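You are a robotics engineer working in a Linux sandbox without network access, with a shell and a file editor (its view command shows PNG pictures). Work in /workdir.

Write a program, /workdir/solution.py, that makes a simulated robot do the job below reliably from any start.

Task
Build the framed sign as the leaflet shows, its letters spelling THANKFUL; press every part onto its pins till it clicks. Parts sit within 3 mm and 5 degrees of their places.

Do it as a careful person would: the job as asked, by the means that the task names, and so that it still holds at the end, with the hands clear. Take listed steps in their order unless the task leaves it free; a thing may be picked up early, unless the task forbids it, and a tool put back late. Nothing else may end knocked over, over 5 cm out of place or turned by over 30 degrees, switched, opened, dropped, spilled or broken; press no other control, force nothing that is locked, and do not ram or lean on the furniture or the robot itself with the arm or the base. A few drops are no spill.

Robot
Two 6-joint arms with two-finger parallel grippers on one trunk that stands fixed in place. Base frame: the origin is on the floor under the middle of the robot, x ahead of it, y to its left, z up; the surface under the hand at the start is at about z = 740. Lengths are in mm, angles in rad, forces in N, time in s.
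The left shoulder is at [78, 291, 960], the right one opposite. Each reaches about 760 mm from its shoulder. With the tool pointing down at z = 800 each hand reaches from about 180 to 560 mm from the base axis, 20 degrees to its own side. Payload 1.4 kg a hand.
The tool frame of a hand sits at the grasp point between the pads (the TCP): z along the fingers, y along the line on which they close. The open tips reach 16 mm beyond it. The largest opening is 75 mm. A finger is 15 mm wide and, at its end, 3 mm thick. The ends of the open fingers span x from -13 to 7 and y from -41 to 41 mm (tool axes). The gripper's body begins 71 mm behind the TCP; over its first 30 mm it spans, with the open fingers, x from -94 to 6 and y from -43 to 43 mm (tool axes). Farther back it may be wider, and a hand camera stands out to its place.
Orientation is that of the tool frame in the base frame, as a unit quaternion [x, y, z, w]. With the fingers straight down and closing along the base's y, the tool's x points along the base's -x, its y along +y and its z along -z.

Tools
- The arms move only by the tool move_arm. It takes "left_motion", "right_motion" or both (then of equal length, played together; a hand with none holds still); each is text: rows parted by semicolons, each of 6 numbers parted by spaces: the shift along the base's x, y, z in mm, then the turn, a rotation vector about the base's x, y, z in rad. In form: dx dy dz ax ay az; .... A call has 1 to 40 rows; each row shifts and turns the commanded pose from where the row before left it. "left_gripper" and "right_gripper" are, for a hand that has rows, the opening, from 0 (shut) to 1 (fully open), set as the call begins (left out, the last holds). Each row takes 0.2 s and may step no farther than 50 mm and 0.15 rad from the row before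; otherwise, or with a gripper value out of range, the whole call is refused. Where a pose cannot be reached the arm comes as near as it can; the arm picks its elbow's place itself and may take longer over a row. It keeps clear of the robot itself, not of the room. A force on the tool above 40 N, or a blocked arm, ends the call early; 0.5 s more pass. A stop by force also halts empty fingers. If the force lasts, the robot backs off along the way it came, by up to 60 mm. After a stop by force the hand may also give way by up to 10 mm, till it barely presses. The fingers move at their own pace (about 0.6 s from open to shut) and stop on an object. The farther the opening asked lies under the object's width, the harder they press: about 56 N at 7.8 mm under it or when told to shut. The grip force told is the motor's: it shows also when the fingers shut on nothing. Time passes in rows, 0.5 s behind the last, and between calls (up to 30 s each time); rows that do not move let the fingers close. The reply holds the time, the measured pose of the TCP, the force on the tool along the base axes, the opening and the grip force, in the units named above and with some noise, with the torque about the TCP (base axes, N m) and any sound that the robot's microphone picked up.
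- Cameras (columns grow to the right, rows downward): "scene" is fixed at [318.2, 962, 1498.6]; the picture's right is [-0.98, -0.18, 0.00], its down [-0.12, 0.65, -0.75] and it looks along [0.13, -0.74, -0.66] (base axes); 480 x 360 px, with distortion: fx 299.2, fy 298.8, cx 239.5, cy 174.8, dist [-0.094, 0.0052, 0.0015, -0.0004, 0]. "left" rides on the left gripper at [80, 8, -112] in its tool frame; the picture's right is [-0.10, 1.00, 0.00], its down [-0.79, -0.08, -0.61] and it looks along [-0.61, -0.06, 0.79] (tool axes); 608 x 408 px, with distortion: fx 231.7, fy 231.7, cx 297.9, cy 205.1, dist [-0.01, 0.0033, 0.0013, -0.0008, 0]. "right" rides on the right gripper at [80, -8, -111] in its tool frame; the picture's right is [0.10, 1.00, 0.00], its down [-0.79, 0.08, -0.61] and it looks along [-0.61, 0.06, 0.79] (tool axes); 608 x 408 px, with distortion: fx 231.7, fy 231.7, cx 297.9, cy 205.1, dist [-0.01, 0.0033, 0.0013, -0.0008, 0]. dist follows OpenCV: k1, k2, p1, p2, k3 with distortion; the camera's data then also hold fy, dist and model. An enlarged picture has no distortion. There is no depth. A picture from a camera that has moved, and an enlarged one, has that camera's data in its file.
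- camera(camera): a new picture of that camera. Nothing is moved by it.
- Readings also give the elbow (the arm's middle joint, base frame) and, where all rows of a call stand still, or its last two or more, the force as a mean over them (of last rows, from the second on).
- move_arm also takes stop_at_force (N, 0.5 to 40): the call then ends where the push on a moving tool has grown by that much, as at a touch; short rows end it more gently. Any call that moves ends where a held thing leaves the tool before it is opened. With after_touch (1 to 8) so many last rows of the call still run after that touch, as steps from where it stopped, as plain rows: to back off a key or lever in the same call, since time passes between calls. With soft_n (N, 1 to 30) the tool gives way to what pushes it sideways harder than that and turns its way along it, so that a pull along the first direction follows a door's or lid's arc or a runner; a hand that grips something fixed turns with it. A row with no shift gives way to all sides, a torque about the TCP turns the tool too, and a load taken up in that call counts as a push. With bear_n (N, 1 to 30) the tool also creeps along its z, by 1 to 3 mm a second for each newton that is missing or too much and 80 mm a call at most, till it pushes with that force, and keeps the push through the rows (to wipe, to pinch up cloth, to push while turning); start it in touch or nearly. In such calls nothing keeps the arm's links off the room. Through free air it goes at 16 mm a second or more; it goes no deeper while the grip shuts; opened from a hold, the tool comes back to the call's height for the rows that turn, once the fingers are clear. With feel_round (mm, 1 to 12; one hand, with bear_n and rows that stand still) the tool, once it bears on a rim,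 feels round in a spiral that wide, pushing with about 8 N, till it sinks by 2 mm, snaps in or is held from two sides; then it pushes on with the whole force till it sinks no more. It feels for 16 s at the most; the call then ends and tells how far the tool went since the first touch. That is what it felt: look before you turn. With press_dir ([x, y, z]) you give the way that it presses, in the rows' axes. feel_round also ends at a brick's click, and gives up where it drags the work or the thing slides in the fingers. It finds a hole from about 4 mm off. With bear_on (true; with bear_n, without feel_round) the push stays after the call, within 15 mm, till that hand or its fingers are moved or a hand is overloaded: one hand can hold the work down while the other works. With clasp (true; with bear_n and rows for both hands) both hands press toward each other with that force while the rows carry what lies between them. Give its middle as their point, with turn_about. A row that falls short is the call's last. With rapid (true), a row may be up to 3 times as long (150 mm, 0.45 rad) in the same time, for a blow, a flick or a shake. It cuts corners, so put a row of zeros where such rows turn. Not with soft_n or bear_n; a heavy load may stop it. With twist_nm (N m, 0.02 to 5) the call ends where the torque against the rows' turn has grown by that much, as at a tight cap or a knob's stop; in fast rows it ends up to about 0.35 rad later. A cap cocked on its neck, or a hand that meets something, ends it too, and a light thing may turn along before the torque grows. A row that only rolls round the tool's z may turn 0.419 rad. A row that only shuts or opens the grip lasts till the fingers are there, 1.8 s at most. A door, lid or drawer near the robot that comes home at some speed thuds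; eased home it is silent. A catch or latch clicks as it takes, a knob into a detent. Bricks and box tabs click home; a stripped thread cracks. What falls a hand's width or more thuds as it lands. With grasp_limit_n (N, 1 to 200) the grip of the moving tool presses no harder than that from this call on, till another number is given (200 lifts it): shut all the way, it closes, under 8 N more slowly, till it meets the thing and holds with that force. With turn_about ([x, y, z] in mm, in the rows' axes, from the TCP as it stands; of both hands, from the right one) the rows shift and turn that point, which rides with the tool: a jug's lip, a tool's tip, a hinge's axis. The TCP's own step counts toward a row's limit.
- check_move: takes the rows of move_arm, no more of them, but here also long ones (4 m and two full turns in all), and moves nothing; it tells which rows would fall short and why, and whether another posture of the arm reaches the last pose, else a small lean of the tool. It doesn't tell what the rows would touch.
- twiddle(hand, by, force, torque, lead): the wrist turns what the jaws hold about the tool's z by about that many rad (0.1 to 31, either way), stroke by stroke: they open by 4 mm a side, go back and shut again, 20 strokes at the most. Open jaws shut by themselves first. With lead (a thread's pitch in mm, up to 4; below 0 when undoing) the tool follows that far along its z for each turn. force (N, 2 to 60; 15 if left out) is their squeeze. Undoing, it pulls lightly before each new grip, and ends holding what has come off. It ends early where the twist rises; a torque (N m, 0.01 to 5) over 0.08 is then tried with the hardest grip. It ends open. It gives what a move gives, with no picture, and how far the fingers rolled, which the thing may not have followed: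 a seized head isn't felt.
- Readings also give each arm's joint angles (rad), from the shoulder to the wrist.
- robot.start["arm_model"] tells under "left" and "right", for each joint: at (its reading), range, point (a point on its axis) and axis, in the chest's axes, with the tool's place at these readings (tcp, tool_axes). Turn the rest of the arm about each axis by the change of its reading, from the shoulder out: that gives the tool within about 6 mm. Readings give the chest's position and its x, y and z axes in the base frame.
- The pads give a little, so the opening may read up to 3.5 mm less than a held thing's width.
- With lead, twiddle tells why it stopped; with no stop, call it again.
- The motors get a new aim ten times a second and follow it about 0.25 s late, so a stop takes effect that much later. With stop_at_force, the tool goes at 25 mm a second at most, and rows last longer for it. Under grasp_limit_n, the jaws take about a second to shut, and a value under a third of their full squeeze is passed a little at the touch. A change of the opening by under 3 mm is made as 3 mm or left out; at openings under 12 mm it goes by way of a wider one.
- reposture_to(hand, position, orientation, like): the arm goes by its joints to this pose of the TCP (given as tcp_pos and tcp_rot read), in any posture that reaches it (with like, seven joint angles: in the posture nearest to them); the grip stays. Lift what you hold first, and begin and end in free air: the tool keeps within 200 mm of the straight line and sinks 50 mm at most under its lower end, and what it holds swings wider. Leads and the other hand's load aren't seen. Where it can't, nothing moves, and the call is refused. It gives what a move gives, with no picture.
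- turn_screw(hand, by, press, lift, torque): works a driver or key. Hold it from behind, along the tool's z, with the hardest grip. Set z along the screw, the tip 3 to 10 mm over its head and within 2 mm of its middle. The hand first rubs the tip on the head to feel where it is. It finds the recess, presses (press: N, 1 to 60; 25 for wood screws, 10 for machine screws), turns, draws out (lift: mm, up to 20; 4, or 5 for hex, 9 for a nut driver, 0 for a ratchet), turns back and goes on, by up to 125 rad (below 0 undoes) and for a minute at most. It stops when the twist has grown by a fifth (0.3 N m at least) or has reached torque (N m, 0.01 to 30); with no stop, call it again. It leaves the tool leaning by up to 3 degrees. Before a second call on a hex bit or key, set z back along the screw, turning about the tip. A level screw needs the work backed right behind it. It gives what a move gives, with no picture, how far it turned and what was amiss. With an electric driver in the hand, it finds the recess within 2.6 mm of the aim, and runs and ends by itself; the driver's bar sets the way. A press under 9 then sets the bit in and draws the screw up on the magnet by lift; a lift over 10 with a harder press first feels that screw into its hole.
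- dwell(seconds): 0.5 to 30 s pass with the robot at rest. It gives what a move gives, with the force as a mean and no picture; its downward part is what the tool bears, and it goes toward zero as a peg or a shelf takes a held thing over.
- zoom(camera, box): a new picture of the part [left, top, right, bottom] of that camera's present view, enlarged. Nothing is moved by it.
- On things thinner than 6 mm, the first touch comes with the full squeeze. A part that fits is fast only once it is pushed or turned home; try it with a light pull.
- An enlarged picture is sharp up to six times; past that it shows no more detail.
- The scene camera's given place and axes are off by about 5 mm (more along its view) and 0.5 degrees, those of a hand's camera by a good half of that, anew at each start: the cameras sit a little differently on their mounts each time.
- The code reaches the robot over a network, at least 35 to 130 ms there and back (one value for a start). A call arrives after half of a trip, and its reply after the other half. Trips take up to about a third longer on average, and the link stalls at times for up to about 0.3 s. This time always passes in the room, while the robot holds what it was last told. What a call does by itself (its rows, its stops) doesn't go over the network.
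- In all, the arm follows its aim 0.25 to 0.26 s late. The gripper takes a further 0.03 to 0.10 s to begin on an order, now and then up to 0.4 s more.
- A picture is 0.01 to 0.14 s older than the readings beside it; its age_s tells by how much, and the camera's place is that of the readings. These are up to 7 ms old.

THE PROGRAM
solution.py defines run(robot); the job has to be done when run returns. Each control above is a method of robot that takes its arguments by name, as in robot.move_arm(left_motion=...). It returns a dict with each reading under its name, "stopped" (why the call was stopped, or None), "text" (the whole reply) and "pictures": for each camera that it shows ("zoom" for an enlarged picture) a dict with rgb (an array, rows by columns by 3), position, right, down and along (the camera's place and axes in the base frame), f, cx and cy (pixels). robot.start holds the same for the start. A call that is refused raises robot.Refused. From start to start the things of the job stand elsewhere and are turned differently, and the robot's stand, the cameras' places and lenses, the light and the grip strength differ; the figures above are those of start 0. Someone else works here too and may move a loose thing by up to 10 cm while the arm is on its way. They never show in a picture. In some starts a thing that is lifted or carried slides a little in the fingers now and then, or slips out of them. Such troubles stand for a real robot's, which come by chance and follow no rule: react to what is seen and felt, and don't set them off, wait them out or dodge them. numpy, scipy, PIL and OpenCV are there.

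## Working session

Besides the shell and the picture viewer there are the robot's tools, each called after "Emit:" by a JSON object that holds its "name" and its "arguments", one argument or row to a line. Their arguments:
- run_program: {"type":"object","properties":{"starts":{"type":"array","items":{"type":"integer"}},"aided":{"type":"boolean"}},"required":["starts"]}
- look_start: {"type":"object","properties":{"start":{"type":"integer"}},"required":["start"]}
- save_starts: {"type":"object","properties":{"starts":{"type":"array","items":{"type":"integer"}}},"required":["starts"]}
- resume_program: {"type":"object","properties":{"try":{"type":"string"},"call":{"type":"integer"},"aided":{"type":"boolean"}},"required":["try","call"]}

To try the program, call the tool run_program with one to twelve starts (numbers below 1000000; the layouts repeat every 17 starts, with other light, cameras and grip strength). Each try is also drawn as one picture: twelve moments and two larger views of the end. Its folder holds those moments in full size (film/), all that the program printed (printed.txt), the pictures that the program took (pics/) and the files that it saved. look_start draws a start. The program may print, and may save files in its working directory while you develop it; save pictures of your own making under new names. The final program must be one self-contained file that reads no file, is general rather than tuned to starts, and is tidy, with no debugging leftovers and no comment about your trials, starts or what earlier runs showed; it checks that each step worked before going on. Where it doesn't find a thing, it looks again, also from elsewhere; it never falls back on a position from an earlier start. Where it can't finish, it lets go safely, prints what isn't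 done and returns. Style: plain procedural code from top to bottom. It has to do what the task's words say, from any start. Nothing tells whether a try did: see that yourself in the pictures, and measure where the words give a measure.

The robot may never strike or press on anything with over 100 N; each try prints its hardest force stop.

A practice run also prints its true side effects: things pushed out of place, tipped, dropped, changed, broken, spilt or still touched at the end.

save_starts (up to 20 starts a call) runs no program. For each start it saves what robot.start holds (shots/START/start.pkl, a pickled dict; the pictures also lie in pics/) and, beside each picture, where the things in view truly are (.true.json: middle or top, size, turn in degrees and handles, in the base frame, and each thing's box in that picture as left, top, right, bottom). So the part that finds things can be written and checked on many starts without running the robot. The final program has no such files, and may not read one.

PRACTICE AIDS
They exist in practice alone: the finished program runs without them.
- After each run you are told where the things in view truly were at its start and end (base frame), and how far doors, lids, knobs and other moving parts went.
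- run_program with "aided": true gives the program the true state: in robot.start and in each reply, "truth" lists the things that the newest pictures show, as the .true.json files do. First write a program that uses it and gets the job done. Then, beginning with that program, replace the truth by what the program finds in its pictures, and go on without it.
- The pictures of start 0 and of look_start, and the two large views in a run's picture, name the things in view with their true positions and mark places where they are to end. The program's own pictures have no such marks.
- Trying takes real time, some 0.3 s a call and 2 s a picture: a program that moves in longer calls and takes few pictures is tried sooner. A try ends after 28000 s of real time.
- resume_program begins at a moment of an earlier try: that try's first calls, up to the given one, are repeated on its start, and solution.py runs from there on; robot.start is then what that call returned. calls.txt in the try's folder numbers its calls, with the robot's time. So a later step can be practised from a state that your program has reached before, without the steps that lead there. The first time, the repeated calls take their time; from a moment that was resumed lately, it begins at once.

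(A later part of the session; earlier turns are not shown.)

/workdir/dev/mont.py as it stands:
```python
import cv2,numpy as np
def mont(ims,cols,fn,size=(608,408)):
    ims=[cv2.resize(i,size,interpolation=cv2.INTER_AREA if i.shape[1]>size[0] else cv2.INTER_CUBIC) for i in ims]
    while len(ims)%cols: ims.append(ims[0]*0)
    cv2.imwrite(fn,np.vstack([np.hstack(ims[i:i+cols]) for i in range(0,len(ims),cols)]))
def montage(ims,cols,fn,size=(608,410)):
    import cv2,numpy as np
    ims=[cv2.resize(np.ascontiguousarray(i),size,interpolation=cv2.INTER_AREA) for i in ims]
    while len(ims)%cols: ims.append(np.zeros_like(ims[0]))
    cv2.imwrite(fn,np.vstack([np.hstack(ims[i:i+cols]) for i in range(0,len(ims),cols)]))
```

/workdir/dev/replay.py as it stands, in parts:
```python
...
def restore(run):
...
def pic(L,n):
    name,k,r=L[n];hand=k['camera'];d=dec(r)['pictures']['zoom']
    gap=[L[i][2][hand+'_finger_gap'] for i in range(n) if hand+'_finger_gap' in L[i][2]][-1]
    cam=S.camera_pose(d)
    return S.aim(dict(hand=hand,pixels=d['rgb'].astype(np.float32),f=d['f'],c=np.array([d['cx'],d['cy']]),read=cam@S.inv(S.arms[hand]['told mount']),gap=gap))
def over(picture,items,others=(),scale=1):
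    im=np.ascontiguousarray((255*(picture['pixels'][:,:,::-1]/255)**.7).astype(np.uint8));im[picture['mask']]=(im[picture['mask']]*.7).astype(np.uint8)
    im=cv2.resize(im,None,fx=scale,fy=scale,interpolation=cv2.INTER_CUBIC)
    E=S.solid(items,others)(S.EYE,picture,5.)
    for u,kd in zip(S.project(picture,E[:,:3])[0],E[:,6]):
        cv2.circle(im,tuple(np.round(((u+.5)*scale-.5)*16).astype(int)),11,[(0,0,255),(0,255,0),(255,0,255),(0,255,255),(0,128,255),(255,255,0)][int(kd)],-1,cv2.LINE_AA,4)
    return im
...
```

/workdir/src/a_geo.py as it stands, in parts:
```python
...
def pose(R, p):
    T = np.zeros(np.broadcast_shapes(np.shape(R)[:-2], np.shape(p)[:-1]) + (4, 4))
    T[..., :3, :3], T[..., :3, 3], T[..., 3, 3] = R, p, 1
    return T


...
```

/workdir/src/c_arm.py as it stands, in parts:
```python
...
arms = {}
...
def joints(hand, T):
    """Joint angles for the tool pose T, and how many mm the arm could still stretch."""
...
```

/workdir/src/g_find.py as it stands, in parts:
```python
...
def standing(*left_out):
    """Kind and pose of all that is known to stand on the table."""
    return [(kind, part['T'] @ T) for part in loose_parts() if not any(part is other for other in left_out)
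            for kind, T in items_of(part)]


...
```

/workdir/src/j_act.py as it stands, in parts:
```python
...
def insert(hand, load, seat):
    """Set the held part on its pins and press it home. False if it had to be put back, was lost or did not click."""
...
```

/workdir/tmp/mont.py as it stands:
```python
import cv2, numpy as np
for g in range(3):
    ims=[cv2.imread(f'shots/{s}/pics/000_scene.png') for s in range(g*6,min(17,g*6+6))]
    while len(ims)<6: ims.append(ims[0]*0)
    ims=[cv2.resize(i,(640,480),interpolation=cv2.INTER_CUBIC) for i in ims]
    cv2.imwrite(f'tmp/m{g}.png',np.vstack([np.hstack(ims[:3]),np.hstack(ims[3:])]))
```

```bash
cd /workdir; cat src/j_act.py src/k_run.py
```

```text
# ---------------------------------------------------------------- handling

STIFFNESS = np.array([250, 300, 250, 13, 13, 8])
# How far above its seat a part first meets its pins or its neighbours.
ENTRY = {'top plank': 8.5, 'bottom plank': 8.5, 'word plank': 10.0, 'long rail': 11.5, 'short rail': 11.5}


def nudge(hand, d, step=10.0, **options):
    """Shift and turn the command by d."""
    command = arms[hand]['command']
    return send(hand, in_rows([command, moved(command, np.r_[d, 0, 0, 0][:6], command[:3, 3])], step), **options)


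def approach(hand, T, step=10.0, **options):
    """Move the command by what the tool lacks to the true pose T, which makes up for the arm's lag."""
    return nudge(hand, offset(arms[hand]['read'], read_pose(hand, T)), step, **options)


def line_up(hand, T, tolerance, span=20.0):
    """Come down to T slowly, again and again, each time trimmed by the last miss; span weighs the turn."""
    trim = np.zeros(6)
    for _ in range(5):
        goal = read_pose(hand, moved(T, trim, T[:3, 3]))
        above = raised(goal, 5)
        if send(hand, in_rows([arms[hand]['command'], above], 10) + in_rows([above, goal], 2.6))['stopped']:
            break
        miss = offset(tool_pose(hand), T)
        if norm(miss[:2]) + span * abs(miss[5]) < tolerance and abs(miss[2]) < 1.5:
            break
        trim += .75 * np.clip(miss, -6, 6)


def relax(hand):
    send(hand, in_rows([arms[hand]['command'], arms[hand]['read']], 10))


def push(hand, force, idle):
    """Lead the joints so far beyond where they are that the tool pushes straight down; idle is their lead in free air."""
    read = arms[hand]['read']
    q = joints(hand, read)[0]
    nominal, lever = chain(hand, q)
    goal = chain(hand, q + idle - force * lever * .3 / STIFFNESS)[0] @ inv(nominal) @ read
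    return send(hand, in_rows([arms[hand]['command'], goal], 3))


def clicks():
    return sum(sound.count('snap') - sound.count('pop') for sound in heard)


def way_out(T):
    """The most upward direction in which the pads slide off what lies between them."""
    up = (0, 0, 1) - T[2, 1] * T[:3, 1]
    return up / norm(up)


def backed_off(T, distance):
    return pose(np.eye(3), distance * way_out(T)) @ T


def let_go(hand, gap):
    set_gap(hand, gap)
    arms[hand]['load'] = None
    nudge(hand, 38 * way_out(arms[hand]['read']))


def holding(hand, width):
    return max(width - 6, 1.5) < arms[hand]['gap'] < width + 4


def locate(hand, part, spread):
    """Measure the part from where the hand is; if it is not there, forget its place."""
    found = None if part['T'] is None else measure(hand, part, spread)
    if found is None:
        forget(part)
        return False
    part['T'] = found['T']
    return True


def grab(hand, part, grasp):
    """Shut the fingers on the part; false if it was not where it should be or was missed."""
    planned, G = part['T'], grasp['G']
    bring(hand, hover(hand, backed_off(planned @ G, 25), 20), gap=grasp['opening'])
    take_stock(hand)
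    if not locate(hand, part, 5):
        return False
    if norm(offset(planned, part['T']) * (1, 1, 0, 0, 0, 60)) > 9:
        cost, blocked = grip_costs(hand, part, part['T'], one_of(grasp, None))
        if cost[0] > DIRECT_LIMIT or blocked.any():
            return False
    approach(hand, backed_off(part['T'] @ G, 21))
    if not locate(hand, part, 1.5):
        nudge(hand, (0, 0, 25))
        return False
    goal = part['T'] @ G
    approach(hand, backed_off(goal, 6), 8)
    for _ in range(3):
        approach(hand, goal, 4)
        miss = offset(tool_pose(hand), goal)
        if norm(miss[:2]) < 2 and -1.6 < miss[2] < .8:
            break
    if abs(miss[2]) < 3.5:
        set_gap(hand, 0)
    if holding(hand, grasp['width']):
        return True
    let_go(hand, grasp['opening'])
    forget(part)
    return False


def pick_up(hand, part, grasp):
    """Lift the part. Gives the load: the part, its pose in the tool frame, its width, and where it came from."""
    if not grab(hand, part, grasp):
        return None
    load = dict(part=part, held=inv(grasp['G']), width=grasp['width'], origin=levelled(part['T']))
    forget(part)
    arms[hand]['load'] = load
    nudge(hand, (0, 0, 28))
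    return load if still_held(hand, load) else None


def still_held(hand, load):
    """Whether the fingers still hold the load; if not, it is to be looked for below them."""
    if holding(hand, load['width']):
        return True
    load['part'].update(last=tool_pose(hand) @ load['held'], fell=True, tumbled=True)
    let_go(hand, load['width'] + 6)
    return False


def carry_to(hand, load, T):
    """Bring the held part to the pose T."""
    bring(hand, T @ inv(load['held']), load=place(load['held'], SHAPES[load['part']['kind']]['cloud']))
    return still_held(hand, load)


def load_pictures(hand, load, target):
    """An enlarged picture of the held part with its target, and a wide one."""
    kind, tool = load['part']['kind'], tool_pose(hand)
    if kind in SMALL:
        points = np.vstack([place(target, SHAPES[kind]['box'] * 1.6), place(tool @ load['held'], SHAPES[kind]['box'])])
    else:
        points = place(tool, [(x, y, 20) for x in (-70, 85) for y in (-55, 55)])
    return [shoot(hand, points), shoot(hand)]


def measure_load(hand, load, pictures):
    """Find how the part sits in the fingers, where it may have slid; flat sides stay flush with the pads."""
    kind, fits = load['part']['kind'], []
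    from_tool = [dict(picture, T=arms[hand]['mount']) for picture in pictures]
    for shift, spin in ((1.5, .02), (4, .08), (10, .25)):
        spread = [shift] * 3 + [spin] * 3 if kind in SMALL else [shift, .8, shift, .012, spin, .012]
        fits.append(fit(solid([(kind, EYE)]), load['held'], spread, from_tool, np.zeros(3)))
        if certain(fits[-1]):
            break
    found = max(fits, key=merit)
    if convincing(found):
        load['held'] = found['T']
    return convincing(found)


def measure_board(hand, load, seat, pictures, spreads):
    """Find the board in the pictures that show the held part over its seat."""
    board = parts[0]
    model = solid(items_of(board), standing(board) + [(load['part']['kind'], tool_pose(hand) @ load['held'])])
    for spread in spreads:
        found = fit(model, board['T'], [spread] * 3 + [.003 * spread] * 3, pictures, (board['T'] @ seat)[:3, 3])
        if convincing(found):
            board['T'] = found['T']
            return True
    return False


def put_down(hand, load, spot):
    """Set the held part down at the spot; where that leans, the part settles by itself and is to be looked for."""
    part, upright = load['part'], spot[2, 2] > .999 and spot[2, 3] < TABLE + 3
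    if not carry_to(hand, load, raised(spot, 35)):
        return False
    if upright:
        measure_load(hand, load, load_pictures(hand, load, spot))
    goal = spot @ inv(load['held'])
    approach(hand, raised(goal, 8))
    approach(hand, raised(goal, -2 * upright), 4)
    if not still_held(hand, load):
        return False
    T = tool_pose(hand) @ load['held']
    if upright:
        part.update(T=levelled(T), fell=False)
    else:
        part.update(last=T, fell=True)
    relax(hand)
    let_go(hand, load['width'] + 6)
    return True


def press_home(hand, drop, height_of):
    """Go down by drop, then push harder and harder till the part clicks; give up early if it stands high."""
    before = clicks()
    idle = joints(hand, arms[hand]['command'])[0] - joints(hand, arms[hand]['read'])[0]
    nudge(hand, (0, 0, -drop), 3)
    for force in (3, 8, 12, 16, 20, 24, 28):
        if push(hand, force, idle)['stopped'] or clicks() > before or height_of() > 4.8 or arms[hand]['force'][2] > 29:
            break
    push(hand, 0, idle)
    return clicks() > before


def press_with_fingertips(hand, part, wanted):
    """Press on the seated part here and there till as many clicks hold as are wanted."""
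    shape, upright = SHAPES[part['kind']], tool_pose(hand)[:3, :3]
    holes, heights = shape['holes'][:, :2], np.outer(np.arange(.5, 20), (0, 0, 1))
    spots = [(38, 0), (-38, 0), (90, 0), (-90, 0)] if part['kind'] in LARGE else [holes.mean(0), *holes, holes.mean(0)]
    for xy in np.array(spots):
        top = place(parts[0]['T'] @ part['seat'], (*xy, shape['h']))
        top += heights[clash(standing(), (top + heights)[:, None], 0)].max(0, initial=0)
        T = pose(upright, top - upright @ (4, 0, TIP))
        if clicks() < wanted and depth_in(shape, xy) > 2 and margin(hand, raised(T, 25)) > 2:
            go_straight(hand, raised(T, 25), gap=0)
            set_gap(hand, 0)
            line_up(hand, raised(T, 5), 1.5)
            press_home(hand, 5, lambda: 0)
            go_straight(hand, raised(T, 30), 8)


def press_again(suspects, wanted):
    """Press seated parts that may have come loose, till as many clicks hold as are wanted."""
    board = parts[0]
    for part in suspects:
        if clicks() < wanted and board['T'] is not None:
            middle = (board['T'] @ part['seat'])[:3, 3]
            hand = nearer_hand(middle)
            away = middle - BASE[hand]
            bring(hand, downward(middle + (0, 0, 75), np.arctan2(away[1], away[0]), .1), gap=0)
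            if locate(hand, board, 4):
                press_with_fingertips(hand, part, wanted)


def insert(hand, load, seat):
    """Set the held part on its pins and press it home. False if it had to be put back, was lost or did not click."""
    board, part = parts[0], load['part']
    shape, entry = SHAPES[part['kind']], ENTRY.get(part['kind'], 7.5)
    outward = seat[:3, 3] * (1, 1, 0) / max(norm(seat[:2, 3]), 1) * part['kind'].endswith('rail')

    def over_seat(height, aside=np.zeros(3)):
        return board['T'] @ pose(np.eye(3), aside + (0, 0, height)) @ seat

    def height_now():
        T = inv(board['T'] @ seat) @ tool_pose(hand) @ load['held']
        return place(T, shape['box'][:4] * .7)[:, 2].max()

    def look(spreads):
        pictures = load_pictures(hand, load, over_seat(0))
        return measure_load(hand, load, pictures) and measure_board(hand, load, seat, pictures, spreads) \
            and margin(hand, over_seat(entry) @ inv(load['held'])) > -1

    if not carry_to(hand, load, over_seat(50, 4 * outward)):
        return False
    before, since, seen = clicks(), len(heard), look((4, 9))
    for aside in np.array([(0, 0, 0), (0, 0, 0), (1.2, 0, 0), (-1.2, 0, 0), (0, .8, 0), (0, -.8, 0)]):
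        if seen:
            approach(hand, over_seat(entry + 10, aside + 1.5 * outward) @ inv(load['held']), 5)
            seen = holding(hand, load['width']) and look((1, 3))
        if not seen:
            break
        line_up(hand, over_seat(entry + 2.5, aside + .3 * outward) @ inv(load['held']), .6, shape['radius'] * .5)
        if not holding(hand, load['width']):
            break
        if press_home(hand, entry + 2.5, height_now) or holding(hand, load['width']) and height_now() < 3.5:
            let_go(hand, load['width'] + 6)
            part['seat'], where = seat, over_seat(0)
            press_with_fingertips(hand, part, before + 1)
            if any('pop' in sound for sound in heard[since:]):
                press_again(sorted(seated(), key=lambda other: norm(other['seat'][:3, 3] - seat[:3, 3]))[1:4], before + 1)
            if clicks() <= before:
                part.update(seat=None, fell=True, last=where @ TURNED_OVER.get(part['kind'], EYE) if part['tumbled'] else where)
            return clicks() > before
        go_straight(hand, over_seat(entry + 20) @ inv(load['held']), 6)
    if still_held(hand, load):
        nudge(hand, (0, 0, 25))
        put_down(hand, load, load['origin'])
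        if not seen:
            forget(board)
    return False


def rake(hand, part, hook, way):
    """Draw the part along the table with the shut fingers behind it."""
    planned = part['T']
    bring(hand, hover(hand, planned @ hook, 35), gap=0)
    take_stock(hand)
    if not locate(hand, part, 5) or norm(offset(planned, part['T']) * (1, 1, 0, 0, 0, 60)) > 14:
        return False
    start = pulled_in(hand, (part['T'] @ hook)[None])[0]
    way = way * min(1, (90 if part['kind'] in SMALL else 150) / norm(way))
    for height in (12, 4, 0):
        approach(hand, raised(start, height), 8)
    approach(hand, pose(np.eye(3), way * (1 + 8 / norm(way)) - (0, 0, 2)) @ start)
    gone = offset(start, tool_pose(hand))[:3] * (1, 1, 0)
    go_straight(hand, pose(np.eye(3), (0, 0, 12) - 5 * way / norm(way)) @ tool_pose(hand))
    nudge(hand, (0, 0, 35))
    before = levelled(part['T'])
    part['T'] = pose(np.eye(3), gone * (1 - 5 / max(norm(gone), 5))) @ before
    return not locate(hand, part, 9) or norm(part['T'][:2, 3] - before[:2, 3]) > 12


def slide_board(holds, path):
    """Take the board in both hands, ease it off the table and lead it along the path."""
    board, gripping = parts[0], []
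    for hand, hold in holds.items():
        if board['T'] is not None and grab(hand, board, hold):
            gripping.append(hand)
            arms[hand]['stays'] = True
    if len(gripping) == 2:
        lifts = np.r_[2, 4, np.full(len(path), 4), 2, 0]
        motion = raised(path[[0, 0, *range(len(path)), -1, -1]], lifts) @ inv(path[0])
        play({hand: read_pose(hand, motion @ true_pose(hand, arms[hand]['command'])) for hand in HANDS})
        middle = np.mean([offset(path[-1] @ hold['G'], tool_pose(hand)) for hand, hold in holds.items()], 0)
        board['T'] = levelled(moved(path[-1], middle, path[-1][:3, 3]))
    for hand in gripping:
        let_go(hand, holds[hand]['opening'])
        arms[hand]['stays'] = False
    if len(gripping) == 2:
        locate(gripping[-1], board, 6)
    return len(gripping) == 2


# ---------------------------------------------------------------- the job

def first_in_the_way(plan, fixed):
    return parts[np.where(plan['blocked'], clearing_costs(fixed), np.inf).argmin()]


def make_way(part, keep_free, fixed):
    """One step toward a better place for the part: clear a neighbour away, rake it nearer, or carry it elsewhere."""
    seating = seating_by_hand(part['kind'], open_seats(part['kind'])[0])
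    if fixed or part['askew']:
        seating = dict.fromkeys(HANDS, np.inf)
    grasps = grasps_of(part)
    plan, done = plan_access(part, grasps, seating, fixed), False
    if plan['cost'] < 500 and plan['blocked'].any():
        done = len(fixed) < 5 and make_way(first_in_the_way(plan, fixed), np.vstack([keep_free, plan['room']]), fixed + [part])
    elif plan['cost'] < 500 and plan['way'] is not None:
        done = rake(plan['hand'], part, plan['hook'], plan['way'])
    elif plan['cost'] < 500:
        plan = plan_carry(part, grasps, keep_free)
        load = pick_up(plan['hand'], part, plan['grasp']) if plan['cost'] < np.inf else None
        done = load is not None and put_down(plan['hand'], load, plan['spot'])
    part['failures'] += not done
    return done


def board_room():
    """Points over the board's home and a margin round it, where nothing is to be set down."""
    return place(board_home(), SHAPES['board']['cloud'] * (1.1, 1.2, 1))


def move_board():
    """One step toward having the board at home."""
    plan = plan_slide()
    if plan['blocked'].any():
        done = make_way(first_in_the_way(plan, []), np.vstack([board_room(), plan['room']]), [parts[0]])
    else:
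        done = len(plan['path']) > 1 and slide_board(plan['holds'], plan['path'])
    parts[0]['failures'] += not done


def work_on(step):
    """Fit the parts of one of the leaflet's steps; false if that did not succeed."""
    for _ in range(25 + 12 * len(step)):
        seats = [(kind, seat) for kind, seat in step if any(seat is T for T in open_seats(kind))]
        if not seats:
            press_again(seated()[::-1], len(seated()))
            return clicks() >= len(seated())
        for part in loose_parts():
            if not part['askew']:
                part['T'] = levelled(part['T'])
        find_missing()
        choices = [(part, seat) for kind, seat in seats for part in loose_parts() if part['kind'] == kind]
        if parts[0]['T'] is None or not choices:
            return False
        askew = [part for part in loose_parts() if part['askew']]
        if askew:
            make_way(askew[0], board_room(), [])
            continue
        if not board_at_home() and parts[0]['failures'] < 8:
            move_board()
            continue
        plan = min((plan_direct(*choice) for choice in choices), key=lambda p: p['cost'])
        if plan['cost'] < DIRECT_LIMIT:
            load = pick_up(plan['hand'], plan['part'], plan['grasp'])
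            plan['part']['failures'] += load is None or not insert(plan['hand'], load, plan['seat'])
        else:
            part = min(choices, key=lambda c: distance_to_shoulder(c[0]['T']) + 40 * c[0]['failures'])[0]
            make_way(part, board_room(), [])
    return False


def run(the_robot):
    try:
        if get_ready(the_robot):
            for step in STEPS:
                if not work_on(step):
                    break
    except the_robot.Refused as refusal:
        print('A call was refused:', refusal)
    for hand, arm in arms.items():
        if arm['load'] is not None:
            put_down(hand, arm['load'], arm['load']['origin'])
        park(hand)
    undone = [part['kind'] for part in parts[1:] if part['seat'] is None]
    if undone:
        print('Not fitted:', ', '.join(undone))
    if clicks() < len(seated()):
        print('A fitted part has come loose again.')
    elif not undone:
        print('The sign is built, and all its parts have clicked home.')
```

```bash
cd /workdir; cat dev/full.py dev/dbg.py dev/tr.sh dev/replay.py tmp/ed.py; ls runs | tail -12
```

```text
def nm(p): return p['kind']
def wrapb(name,before):
    f=globals()[name]
    def g(*a,**k):
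        before(*a,**k);return f(*a,**k)
    globals()[name]=g
def er(f): return (f['error']*(1,1,1,57,57,57)) if f and 'error' in f else ''
FITS=[]
_fit=fit
def fit(*a,**k):
    r=_fit(*a,**k);FITS.append((r,a[1],a[3]));del FITS[:-5];return r
def lastfit(name,items,save=False):
    r,guess,pics=FITS[-1]
    if save:overlay(name,pics[0],[(k,r['T']@T) for k,T in items])
    return (*fs(r),'mk',r['marked'],six(offset(guess,r['T'])),er(r))
watch('calibrate_mount',lambda r,h:(h,r,six(offset(arms[h]['told mount'],arms[h]['mount']))))
watch('best_fit',lambda r,*a:fs(r))
watch('take_stock',lambda r,h:(h,[nm(p) for p in missing()],[b.round().astype(int).tolist() for b in r[1]]))
watch('measure',lambda r,h,p,s:(nm(p),r is not None,*lastfit('measure',items_of(p),r is None)))
watch('measure_load',lambda r,h,l,pics:(r,*lastfit('load',[(nm(l['part']),EYE)],not r),'gap %.1f'%arms[h]['gap']))
watch('measure_board',lambda r,h,l,seat,pics,sp:(r,*lastfit('board',items_of(parts[0]),not r),'rel',six(offset(EYE,inv(parts[0]['T']@seat)@tool_pose(h)@l['held']))))
watch('grab',lambda r,h,p,g:(nm(p),r,'gap %.1f of %.1f'%(arms[h]['gap'],g['width']),six(offset(p['T']@g['G'],tool_pose(h))) if p['T'] is not None else ''))
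CUR={}
def rel(h):
    l=CUR.get('load');return six(offset(EYE,inv(parts[0]['T']@CUR['seat'])@tool_pose(h)@l['held'])) if l else ''
watch('push',lambda r,h,F,i:(F,rel(h),arms[h]['force']))
watch('line_up',lambda r,h,T,*a:(six(offset(T,tool_pose(h))),))
wrapb('press_with_fingertips',lambda h,p,w:clicks()<w and say(summ('tips:'+nm(p))))
watch('still_held',lambda r,h,l:(r,'gap %.1f'%arms[h]['gap'])) if 0 else 0
wrapb('insert',lambda h,l,s:CUR.update(load=l,seat=s))
SUM=[]
def summ(s):SUM.append(s);return s
watch('insert',lambda r,h,l,s:(summ(nm(l['part']).upper()+('' if r else '!')),))
watch('put_down',lambda r,h,l,s:(summ('c:'+nm(l['part'])+'!'*(not r)),xyz(s),xyz(l['part']['T'])))
watch('pick_up',lambda r,h,p,g:(summ('nopick:'+nm(p)) if r is None else 'ok',))
watch('rake',lambda r,h,p,hook,way:(summ('r:'+nm(p)+'!'*(not r)),xyz(p['T'])))
watch('slide_board',lambda r,holds,path:(summ('slide'+'!'*(not r)),xyz(path[-1]),xyz(parts[0]['T'])))
wrapb('rake',lambda h,p,hook,way:say('== RAKE',h,nm(p),xyz(p['T']),'tilt %.2f'%np.arccos(-hook[2,2]),xyz(hook),way))
wrapb('pick_up',lambda h,p,g:say('== PICK',h,nm(p),xyz(p['T']),xyz(g['G']),'tilt %.2f'%np.arccos(-g['G'][2,2]),'up %.2f release %.2f z%.0f open %.0f'%(np.arccos(min(p['T'][2,2],1)),np.arccos(min(g['release'][2,2],1)),g['release'][2,3],g['opening']-g['width']) if p['askew'] else ''))
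wrapb('slide_board',lambda holds,path:say('== SLIDE',[xyz(h['G'])+' t%.1f'%np.arccos(-h['G'][2,2]) for h in holds.values()],xyz(path[0]),xyz(path[-1])))
wrapb('board_at_home',lambda:None)
_fm=find_missing
def find_missing(*a):
    r=_fm(*a);checkpoint();return r
def hunted(r,h,p,c):
    f,g,pics=FITS[-1]
    overlay('hunt',pics[0],[(nm(p),p['T'] if p['T'] is not None else f['T'])],standing(p))
    if p['T'] is not None and p['askew']:summ('askew%.0f'%np.degrees(np.arccos(min(p['T'][2,2],1))))
    return nm(p),xyz(p['T']),p['askew'],'up %.2f'%np.arccos(min(p['T'][2,2],1)) if p['T'] is not None else '',[('%.2f'%f['score'],'%.2f'%f['marks'],'%.1f'%np.arccos(min(f['T'][2,2],1))) for f,_,_ in FITS[-4:]]
watch('hunt',hunted)
build=run
DROPS={}
_carry=carry_to
def carry_to(hand,load,T):
    kind=nm(load['part'])
    rng=np.random.default_rng([DB['n'],int(abs(arms[hand]['read'][0,3])*1e3)])
    if rng.random()<DROPS.get('rate',0)*(1+(kind in SMALL)) and not load['part']['tumbled'] and sum('DROP' in s for s in SUM)<DROPS.get('most',3):
        DROPS[kind]=[(rng.uniform(.25,1),0 if 'plank' in kind else rng.choice([0,0,0,.6,1.2]))]
    if DROPS.get(kind):
        where,lean=DROPS[kind].pop(0)
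        here=tool_pose(hand)@load['held']
        D=raised(levelled(blend(here,T,where)),max(56,0))
        D=moved(D,np.r_[0,0,lean*SHAPES[kind]['radius']*.0,(tool_pose(hand)@inv(here)@D)[:3,0]*0],D[:3,3])
        if lean:
            a=rng.uniform(0,6.28);axis=D[:3,0] if kind in LARGE else np.array([np.cos(a),np.sin(a),0])
            D=max((moved(D,np.r_[0,0,15,axis*lean*s],D[:3,3]) for s in(-1,1)),key=lambda D:margin(hand,D@inv(load['held'])))
        _carry(hand,load,D)
        way=(T[:3,3]-here[:3,3])*(1,1,0);way/=norm(way)+1e-9
        say('== DROP',summ('DROP:'+kind),xyz(D),lean)
        send(hand,[pose(np.eye(3),way*s)@arms[hand]['command'] for s in(12,30,45)],load['width']+25)
        return still_held(hand,load)
    return _carry(hand,load,T)
def main(r):
    if RESUME is None:build(r)
    else:
        resume(r)
        for a in arms.values():a['load']=None
        heard[:]=['snap']*len(seated())
        globals()['get_ready']=lambda r:True
        build(r)
def run(r):
    guarded(main,r);print(' '.join(SUM).replace(' plank','').replace(' rail','R').replace(' sprig','S'))

# ================================================================ development aids
import pickle, time, traceback, types
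np.set_printoptions(precision=2, suppress=True, linewidth=200)
LOG=[];DB={'n':0,'t':0.,'t0':time.time(),'truth':{},'lines':[]}
LIMITS=[400,700]
class Watchdog(BaseException):pass
def say(*a):
    DB['lines'].append('%d t%.0f '%(DB['n'],DB['t'])+' '.join(('%.2f'%v if isinstance(v,float) else str(v)) for v in a))
    open('trace.txt','a').write(DB['lines'][-1]+'\n')
def spy(real):
    def method(n):
        def f(**k):
            if DB['n']>LIMITS[0] or time.time()-DB['t0']>LIMITS[1]:raise Watchdog()
            r=getattr(real,n)(**k);DB['n']+=1;DB['t']=r.get('t',DB['t'])
            r2=dict(r);r2['pictures']={a:{**p,'rgb':cv2.imencode('.jpg',p['rgb'][:,:,::-1],[1,97,cv2.IMWRITE_JPEG_SAMPLING_FACTOR,cv2.IMWRITE_JPEG_SAMPLING_FACTOR_444])[1]} for a,p in r['pictures'].items()}
            LOG.append((n,k,r2))
            if 'truth' in r:DB['truth']=r['truth']
            if n!='zoom':
                extra=[l for l in r['text'].split('\n') if not l.startswith(('t:','left_','right_','chest','truth','stops so far','left joints allow','right joints allow')) and l.strip()]
                if extra: say('   >>',' | '.join(extra)[:330])
            return r
        return f
    LOG.append(('start',{},{k:v for k,v in real.start.items()}))
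    return types.SimpleNamespace(start=real.start,Refused=real.Refused,**{n:method(n) for n in ('move_arm','zoom','dwell','camera','check_move')})
def watch(name,fmt):
    f=globals()[name]
    def g(*a,**k):
        r=f(*a,**k)
        try:say(name,*fmt(r,*a,**k))
        except Exception as e:say(name,'fmt error',repr(e))
        return r
    globals()[name]=g
def xyz(T): return None if T is None else '(%.1f %.1f %.1f %.1fd)'%(*T[:3,3],np.degrees(yaw_of(T)))
def six(d): return '[%.2f %.2f %.2f | %.2f %.2f %.2f]'%(*d[:3],*np.degrees(d[3:]))
def fs(f): return ('none',) if f is None else (f.get('kind',''),xyz(f['T']),'s%.2f m%.2f n%d'%(f['score'],f['marks'],f['count']),'lead %.2f'%f['lead'] if 'lead' in f else '')
def overlay(name,picture,items,others=()):
    im=np.ascontiguousarray((255*(picture['pixels'][:,:,::-1]/255)**.7).astype(np.uint8));im[picture['mask']]//=2
    S=solid(items,others)(EYE,picture,5.)
    for u,kd in zip(project(picture,S[:,:3])[0],S[:,6]):
        cv2.circle(im,tuple(np.round(u*16).astype(int)),11,[(0,0,255),(0,255,0),(255,0,255),(0,255,255),(0,128,255),(255,255,0)][int(kd)],-1,cv2.LINE_AA,4)
    cv2.imwrite('o%04d_%s.jpg'%(DB['n'],name),im)
def state(): return dict(parts=parts,arms=arms,table_seen=table_seen,sightings=sightings)
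def dump():
    pickle.dump(LOG,open('log.pkl','wb'));pickle.dump(state(),open('state.pkl','wb'))
def guarded(f,real):
    try:f(spy(real))
    except (Exception,Watchdog):
        tb=traceback.format_exc();open('tb.txt','w').write(tb);say(tb[-60:] if 'Watchdog' in tb[-40:] else tb[-700:]);print(DB['lines'][-1])
    dump();import resource;print('real %.0f s cpu %.0f mem %.0f'%(time.time()-DB['t0'],time.process_time(),resource.getrusage(0).ru_maxrss/1e3))
def checkpoint():
    pickle.dump(state(),open('ck%04d.pkl'%DB['n'],'wb'))
def resume(r):
    global robot
    import base64,zlib
    robot=r;s=pickle.loads(zlib.decompress(base64.b64decode(RESUME)))
    for p in s['parts']:
        for k in ('fell','askew','tumbled'):p.setdefault(k,False)
        p.setdefault('failures',0)
        if p['last'] is not None and np.ndim(p['last'])==1:p['last']=np.array([[1,0,0,p['last'][0]],[0,1,0,p['last'][1]],[0,0,1,740],[0,0,0,1.]])
    parts[:]=s['parts'];arms.update(s['arms']);sightings[:]=s['sightings'];table_seen[:]=s['table_seen']
    if 'left_tcp_pos' in r.start:take_readings(r.start)
def find(kind): return [p for p in parts if p['kind']==kind][0]
def rd(hand,what=''):
    a=arms[hand];say(what,'true',xyz(tool_pose(hand)),'lag',six(offset(a['command'],a['read'])),'F',a['force'],'gap %.1f'%a['gap'])
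#!/bin/bash
# usage: tr.sh run from to
awk -v a=$2 -v b=$3 '$1>=a && $1<=b' /workdir/runs/$1/trace.txt | sed -E 's/ \|? ?stops so far: [0-9]+, the hardest at [0-9]+ N//' | grep -v -e '>>$' -e best_fit -e 'pick_up ok' -e 'take_stock [a-z]* \[\] \[\]' | sed -E 's/ t[0-9]+ / /; s/measure_/m_/; s/True +//; s/ +/ /g' | awk -v full=$4 '{ if(full=="") sub(/\] \[[0-9. ]+\]/,"]"); print}' | cut -c1-170
"""Replay a logged run offline against the current code (valid while the same calls are made)."""
import pickle,cv2,types,numpy as np
def load(run):
    L=pickle.load(open('/workdir/runs/%s/log.pkl'%run,'rb'))
    return L
def dec(r):
    r=dict(r);r['pictures']={a:{**p,'rgb':(cv2.imdecode(p['rgb'],1)[:,:,::-1].copy() if p['rgb'].ndim<3 else p['rgb'])} for a,p in r['pictures'].items()};return r
def img(L,n):
    return list(dec(L[n][2])['pictures'].values())[0]['rgb'][:,:,::-1]
import sys;sys.path.insert(0,'/workdir')
import solution as S
def restore(run):
    s=pickle.load(open('/workdir/runs/'+(run if '/' in run else run+'/state.pkl'),'rb'));run=run.split('/')[0]
    for p in s['parts']:
        for k in ('fell','askew','tumbled'):p.setdefault(k,False)
        p.setdefault('failures',0)
        if p['last'] is not None and np.ndim(p['last'])==1:p['last']=np.array([[1,0,0,p['last'][0]],[0,1,0,p['last'][1]],[0,0,1,740],[0,0,0,1.]])
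    S.parts[:]=s['parts'];S.arms.update(s['arms']);S.sightings[:]=s['sightings'];S.table_seen[:]=s['table_seen']
    S.say=lambda *a:print(*[('%.2f'%v if isinstance(v,float) else v) for v in a])
    return load(run)
def pic(L,n):
    name,k,r=L[n];hand=k['camera'];d=dec(r)['pictures']['zoom']
    gap=[L[i][2][hand+'_finger_gap'] for i in range(n) if hand+'_finger_gap' in L[i][2]][-1]
    cam=S.camera_pose(d)
    return S.aim(dict(hand=hand,pixels=d['rgb'].astype(np.float32),f=d['f'],c=np.array([d['cx'],d['cy']]),read=cam@S.inv(S.arms[hand]['told mount']),gap=gap))
def over(picture,items,others=(),scale=1):
    im=np.ascontiguousarray((255*(picture['pixels'][:,:,::-1]/255)**.7).astype(np.uint8));im[picture['mask']]=(im[picture['mask']]*.7).astype(np.uint8)
    im=cv2.resize(im,None,fx=scale,fy=scale,interpolation=cv2.INTER_CUBIC)
    E=S.solid(items,others)(S.EYE,picture,5.)
    for u,kd in zip(S.project(picture,E[:,:3])[0],E[:,6]):
        cv2.circle(im,tuple(np.round(((u+.5)*scale-.5)*16).astype(int)),11,[(0,0,255),(0,255,0),(255,0,255),(0,255,255),(0,128,255),(255,255,0)][int(kd)],-1,cv2.LINE_AA,4)
    return im
class Stop(BaseException):pass
def fake(run,upto):
    L=load(run);st={'n':0}
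    def method(name):
        def f(**k):
            st['n']+=1
            if st['n']>upto:raise Stop()
            assert L[st['n']][0]==name,(st['n'],name,L[st['n']][0])
            S.DB['n']=st['n']
            return dec(L[st['n']][2])
        return f
    S.say=lambda *a:print(S.DB['n'],*[('%.2f'%v if isinstance(v,float) else v) for v in a])
    return L,types.SimpleNamespace(start=L[0][2],Refused=ValueError,**{n:method(n) for n in('move_arm','zoom','dwell','camera')})
import re
def sub(f,a,b,n=1):
    s=open('/workdir/'+f).read()
    assert s.count(a)>=1,(f,a)
    assert n!=1 or s.count(a)==1,(f,a,s.count(a))
    open('/workdir/'+f,'w').write(s.replace(a,b))
def setdef(f,name,new):
    s=open('/workdir/'+f).read()
    m=re.search(r'^def %s\(.*?(?=^\S|\Z)'%name,s[:],re.S|re.M)
    assert m,name
    start=m.start();m2=re.compile(r'^\S',re.M).search(s,s.index('\n',start)+1)
    end=m2.start() if m2 else len(s)
    open('/workdir/'+f,'w').write(s[:start]+(new.strip('\n')+('\n\n\n' if m2 else '\n') if new else '')+s[end:])
025_start5
026_start5
027_start18
027_start19
027_start20
027_start21
027_start23
027_start27
027_start28
027_start29
027_start30
027_start32
```

```bash
cd /workdir; ls runs/027_start19 | head -30; dev/tr.sh 027_start19 440 520 | cut -c1-220 | head -90
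```

```text
calls.txt
ck0102.pkl
ck0121.pkl
ck0138.pkl
ck0158.pkl
ck0186.pkl
ck0214.pkl
ck0245.pkl
ck0257.pkl
ck0287.pkl
ck0299.pkl
ck0311.pkl
ck0340.pkl
ck0360.pkl
ck0386.pkl
ck0426.pkl
ck0455.pkl
ck0465.pkl
ck0483.pkl
ck0496.pkl
ck0504.pkl
ck0517.pkl
ck0530.pkl
ck0543.pkl
ck0555.pkl
ck0567.pkl
ck0596.pkl
ck0623.pkl
ck0661.pkl
ck0671.pkl
442 m_load (-1.7 -0.2 35.3 -0.0d) s0.99 m1.00 n182 mk 48 [-0.70 -0.19 -0.25 | 0.03 -0.20 -0.02] gap 21.0
442 m_board (335.4 -32.1 742.6 -89.1d) s0.99 m0.99 n1158 mk 456 [-2.89 0.16 2.64 | 0.01 0.19 0.51] rel [-0.99 4.38 46.37 | 0.18 0.12 -0.74]
445 m_load (-1.9 -0.2 35.5 -0.0d) s0.96 m0.94 n183 mk 48 [-0.18 -0.03 0.11 | 0.02 -0.10 -0.03] gap 21.0
445 m_board (335.1 -32.2 742.2 -89.0d) s0.99 m0.99 n1080 mk 423 [-0.36 -0.07 -0.46 | -0.06 0.04 0.03] rel [-0.53 1.63 24.40 | -0.07 0.61 0.05]
447 line_up [0.19 -0.17 -0.02 | -0.06 -0.16 0.16]
449 push 3 [0.42 0.46 0.52 | 0.07 0.06 0.05] [-1.2 -0.8 4.9]
450 push 8 [0.15 1.20 -0.05 | 0.18 0.06 0.05] [-0.7 -0.5 10.4]
451 push 12 [0.33 1.65 -0.40 | 0.18 -0.06 -0.07] [-0.2 0.2 13.2]
452 >> heard: snap
452 push 16 [0.17 2.30 -1.67 | 0.16 -0.06 -0.07] [-0.3 0.4 18.1]
453 push 0 [0.16 1.20 -0.55 | 0.06 0.05 0.05] [-2. -0.3 4.6]
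455 insert SHORT RAIL
455 == PICK right short rail (602.8 -221.0 740.0 85.0d) (-3.8 0.0 36.6 180.0d) tilt 0.40 
458 take_stock right ['short rail', 'N', 'heart'] [[731, -92, 398, 0], [451, -155, 1257, 1], [393, -247, 1531, 0], [714, -279, 4131, 0], [625, -241, 5588, 0]]
458 grab short rail False gap 36.0 of 21.8 
458 pick_up nopick:short rail
465 take_stock right [] [[793, -612, 5855, 1]]
465 == PICK right short rail (606.3 -219.6 740.0 85.3d) (-31.4 0.0 36.1 -0.0d) tilt 0.20 
467 take_stock right ['H'] [[715, -137, 305, 0], [295, -321, 312, 0], [629, -187, 708, 0], [448, -173, 1340, 0]]
469 measure short rail (609.9 -223.8 742.3 85.0d) s0.96 m0.81 n377 mk 32 [3.59 -4.22 2.31 | 0.42 0.30 -0.29]
472 measure short rail False (601.8 -229.9 742.3 85.1d) s0.51 m0.01 n205 mk 32 [-8.06 -6.01 0.01 | -0.03 -0.04 0.11]
473 >> stopped in row 4 (right hand): the force on the tool passed its limit at 40 N (the readings are from after the stop); the commanded pose is now the measured one
473 grab short rail False gap 36.0 of 21.8 
473 pick_up nopick:short rail
480 take_stock right ['H'] [[785, -617, 8479, 1], [796, 73, 17923, 1]]
483 == PICK right short rail (608.5 -218.7 740.0 85.4d) (-31.4 0.0 36.1 -0.0d) tilt 0.20 
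487 measure short rail (609.1 -220.5 741.2 85.3d) s0.94 m0.75 n368 mk 32 [0.63 -1.79 1.23 | 0.45 0.46 -0.14]
490 measure short rail False (615.7 -223.8 741.2 84.7d) s0.25 m0.02 n401 mk 32 [6.56 -3.32 0.00 | 0.02 0.03 -0.60]
491 >> stopped in row 3 (right hand): the force on the tool passed its limit at 40 N (the readings are from after the stop); the commanded pose is now the measured one
491 grab short rail False gap 36.0 of 21.8 
491 pick_up nopick:short rail
496 take_stock right [] [[799, -615, 7919, 1]]
496 == RAKE right short rail (610.4 -218.2 740.0 85.4d) tilt 0.55 (1.0 -23.0 24.1 -174.3d) [-37.99 -0.75 0. ]
500 measure short rail False (602.6 -214.4 740.5 84.9d) s0.91 m0.01 n193 mk 16 [-7.80 3.73 0.55 | -0.38 -0.54 -0.55]
500 rake r:short rail! None
504 take_stock right [] [[746, -605, 605, 1], [447, -28, 2847, 0], [777, 34, 6895, 1]]
504 == PICK right short rail (604.9 -222.2 740.0 85.1d) (-31.4 0.0 36.1 -0.0d) tilt 0.20 
508 measure short rail (611.8 -223.4 742.3 84.9d) s0.96 m0.78 n368 mk 32 [6.90 -1.15 2.30 | 0.42 0.29 -0.15]
511 measure short rail False (621.3 -229.8 742.2 85.2d) s0.45 m0.14 n410 mk 32 [9.51 -6.44 -0.06 | 0.15 -0.10 0.31]
512 >> stopped in row 4 (right hand): the force on the tool passed its limit at 40 N (the readings are from after the stop); the commanded pose is now the measured one
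512 grab short rail False gap 36.0 of 21.8 
512 pick_up nopick:short rail
517 take_stock right [] [[447, -42, 1445, 0], [727, -605, 2141, 1], [773, 35, 6496, 1]]
517 == PICK right short rail (604.5 -219.2 740.0 85.4d) (-31.4 0.0 36.1 -0.0d) tilt 0.20 
```

```bash
cd /workdir; cat > tmp/a.py <<'E'
import sys;sys.path.insert(0,'dev')
from replay import *
np.set_printoptions(precision=2,suppress=True,linewidth=200)
L=restore('027_start19/ck0465.pkl')
for n in range(454,476):
    name,k,r=L[n]
    if name=='move_arm':
        h='right' if 'right_motion' in k else 'left'
        T=S.pose(S.Rotation.from_quat(r[h+'_tcp_rot']).as_matrix(),r[h+'_tcp_pos'])
        q,sl=S.joints(h,T)
        rows=np.array([[float(v) for v in x.split()] for x in k[h+'_motion'].split(';')])
        print(n,h,len(rows),rows.sum(0)[:3],'pos',T[:3,3],'q',np.array(r[h+'_joint angles']),'model q',q[:4],'slack %.1f'%sl,'F',r[h+'_force'],r['stopped'])
    else: print(n,name,k, list(r['pictures'].values())[0].get('age_s'))
print(S.arms['right']['error'][:18])
E
python tmp/a.py
```

```text
454 right 3 [0. 0. 0.] pos [ 340.6 -191.3  784.9] q [0.32 0.46 0.   2.08 0.52 1.55 0.26] model q [0.32 0.46 2.08 0.52] slack 204.0 F [-1.2, -0.2, 2.2] None
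455 right 5 [ 0.08 -1.29 37.98] pos [ 340.7 -192.9  820.1] q [0.32 0.38 0.   2.04 0.65 1.55 0.26] model q [0.32 0.38 2.04 0.65] slack 194.6 F [0.6, 0.4, -0.2] None
456 right 17 [260.4  -28.18   6.28] pos [ 601.7 -220.9  829.6] q [ 0.1   1.12  0.    0.71  1.13  1.17 -1.41] model q [0.1  1.12 0.71 1.13] slack 14.1 F [-4.1, -0.8, -1.8] None
457 zoom {'camera': 'right', 'box': [0, 0, 608, 408]} 0.034
458 zoom {'camera': 'right', 'box': [29, 0, 172, 96]} 0.032
459 right 15 [-31.84   9.42 113.68] pos [ 570.6 -210.4  943.3] q [ 0.17  0.83  0.    0.8   1.1   1.56 -0.02] model q [0.17 0.83 0.8  1.1 ] slack 20.3 F [-2.8, -0.4, -1.1] None
460 zoom {'camera': 'right', 'box': [0, 0, 608, 408]} 0.025
461 zoom {'camera': 'right', 'box': [292, 127, 393, 195]} 0.029
462 zoom {'camera': 'right', 'box': [175, 93, 276, 161]} 0.024
463 zoom {'camera': 'right', 'box': [0, 98, 114, 175]} 0.039
464 zoom {'camera': 'right', 'box': [175, 36, 276, 104]} 0.034
465 zoom {'camera': 'right', 'box': [297, 77, 398, 145]} 0.051
466 right 22 [  31.56  -35.99 -114.58] pos [ 598.3 -249.4  825.3] q [-0.05  1.16  0.    0.69  1.19  1.37  1.56] model q [-0.05  1.16  0.7   1.19] slack 13.4 F [3.9, -0.8, -0.2] None
467 zoom {'camera': 'right', 'box': [0, 0, 608, 408]} 0.03
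468 zoom {'camera': 'right', 'box': [228, 159, 376, 259]} 0.037
469 zoom {'camera': 'right', 'box': [269, 0, 389, 80]} 0.051
470 right 4 [ 10.19  -3.07 -20.23] pos [ 611.4 -251.6  807.2] q [-0.05  1.27  0.    0.56  1.2   1.36  1.56] model q [-0.05  1.27  0.56  1.21] slack 6.6 F [-4.4, 0.0, 0.8] None
471 zoom {'camera': 'right', 'box': [223, 177, 359, 268]} 0.035
472 zoom {'camera': 'right', 'box': [258, 0, 370, 76]} 0.028
473 right 4 [-2.15  0.12 25.  ] pos [ 614.  -251.   818.6] q [-0.05  1.25  0.    0.57  1.2   1.36  1.56] model q [-0.05  1.25  0.57  1.2 ] slack 6.9 F [4.5, 0.0, 0.3] stopped in row 4 (right hand): the force on the tool passed its limit at 40 N (the readings are from after the stop); the commanded pose is now the measured one
474 right 20 [-37.79  36.07 123.03] pos [ 574.2 -215.7  940.9] q [ 0.16  0.88  0.    0.72  1.15  1.57 -0.01] model q [0.16 0.89 0.71 1.15] slack 14.4 F [4.6, 1.6, 1.2] None
475 zoom {'camera': 'right', 'box': [0, 0, 608, 408]} 0.04
[ 0.    0.01  0.02  0.07 -0.01  0.05 -0.   -0.   -0.   -0.01 -0.01  0.   18.64 -3.4   1.89 -0.   -0.02  0.  ]
```

```bash
cd /workdir; cat > tmp/a.py <<'E'
import sys;sys.path.insert(0,'dev')
from replay import *
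from mont import montage
np.set_printoptions(precision=2,suppress=True,linewidth=200)
L=restore('027_start19/ck0455.pkl')
ims=[]
for n in (457,467,468,469,471,472):
    p=pic(L,n)
    print(n,p['read'][:3,3],S.joints('right',p['read'])[1])
    ims.append(over(p,S.standing()))
montage(ims,3,'tmp/m.png',(608,408))
for n in (456,466,470,473):print(L[n][2]['t'],L[n][2]['text'][-600:])
E
python tmp/a.py | cut -c1-200
```

```text
457 [ 601.52 -221.09  829.55] 13.62065710875197
467 [ 598.06 -249.53  825.52] 13.073425736474519
468 [ 598.06 -249.53  825.52] 13.073425736474519
469 [ 598.06 -249.53  825.52] 13.073425736474519
471 [ 610.96 -251.1   807.22] 6.601092551123486
472 [ 610.86 -251.09  807.3 ] 6.5088460988221755
579.0 oint angles: [-0.906, 0.016, 0.0, 1.92, 1.162, 1.585, -0.037]
left_elbow: [75.1, 319.0, 1223.9]
right_tcp_pos: [601.7, -220.9, 829.6]
right_tcp_rot: [-0.683, 0.697, 0.104, 0.192]
right_force: [-4.1, -0.8, -1.8]
right_mean force: [-4.19, 0.14, 0.07]
right_torque: [0.0, -0.03, -0.01]
right_finger_gap: 36.0
right_finger_force: 0.0
right_joint angles: [0.099, 1.119, 0.0, 0.709, 1.133, 1.168, -1.414]
right_elbow: [315.9, -274.8, 1074.8]
right joints allow a turn about the tool's z of: [0.349, -0.524]
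chest position: [-0.0, -0.0, 960.0]
chest axes: [[1.0, 0.0, 0.0], [0.0, 1.0, 0.0], [0.0, 0.0, 1.0]]
591.4 joint angles: [-0.906, 0.014, 0.0, 1.92, 1.162, 1.585, -0.035]
left_elbow: [75.1, 319.0, 1223.9]
right_tcp_pos: [598.3, -249.4, 825.3]
right_tcp_rot: [0.711, 0.694, 0.105, -0.034]
right_force: [3.9, -0.8, -0.2]
right_mean force: [4.19, -0.06, -0.21]
right_torque: [-0.03, 0.03, 0.01]
right_finger_gap: 36.0
right_finger_force: 0.1
right_joint angles: [-0.047, 1.164, 0.0, 0.695, 1.189, 1.37, 1.557]
right_elbow: [322.1, -313.0, 1065.1]
right joints allow a turn about the tool's z of: [0.349, -0.175]
chest position: [-0.0, -0.0, 960.0]
chest axes: [[1.0, 0.0, 0.0], [0.0, 1.0, 0.0], [0.0, 0.0, 1.0]]
593.2 ger_gap: 28.2
left_finger_force: 0.0
left_joint angles: [-0.906, 0.014, 0.0, 1.92, 1.162, 1.585, -0.035]
left_elbow: [75.1, 319.0, 1223.9]
right_tcp_pos: [611.4, -251.6, 807.2]
right_tcp_rot: [0.714, 0.69, 0.114, -0.035]
right_force: [-4.4, 0.0, 0.8]
right_torque: [-0.05, -0.02, 0.01]
right_finger_gap: 36.0
right_finger_force: 0.1
right_joint angles: [-0.054, 1.269, 0.0, 0.565, 1.203, 1.356, 1.562]
right_elbow: [331.9, -315.0, 1039.0]
right joints allow a turn about the tool's z of: [0.349, 0.0]
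chest position: [-0.0, -0.0, 960.0]
chest axes: [[1.0, 0.0, 0.0], [0.0, 1.0, 0.0], [0.0, 0.0, 1.0]]
595.1 713, 0.69, 0.121, -0.028]
right_force: [4.5, 0.0, 0.3]
right_torque: [-0.04, 0.02, 0.0]
right_finger_gap: 36.0
right_finger_force: 0.1
right_joint angles: [-0.054, 1.246, 0.0, 0.567, 1.203, 1.356, 1.564]
right_elbow: [329.9, -313.8, 1044.2]
right joints allow a turn about the tool's z of: [0.349, 0.0]
chest position: [-0.0, -0.0, 960.0]
chest axes: [[1.0, 0.0, 0.0], [0.0, 1.0, 0.0], [0.0, 0.0, 1.0]]
stops so far: 1, the hardest at 40 N
stopped in row 4 (right hand): the force on the tool passed its limit at 40 N (the readings are from after the stop); the commanded pose is now the measured one
```

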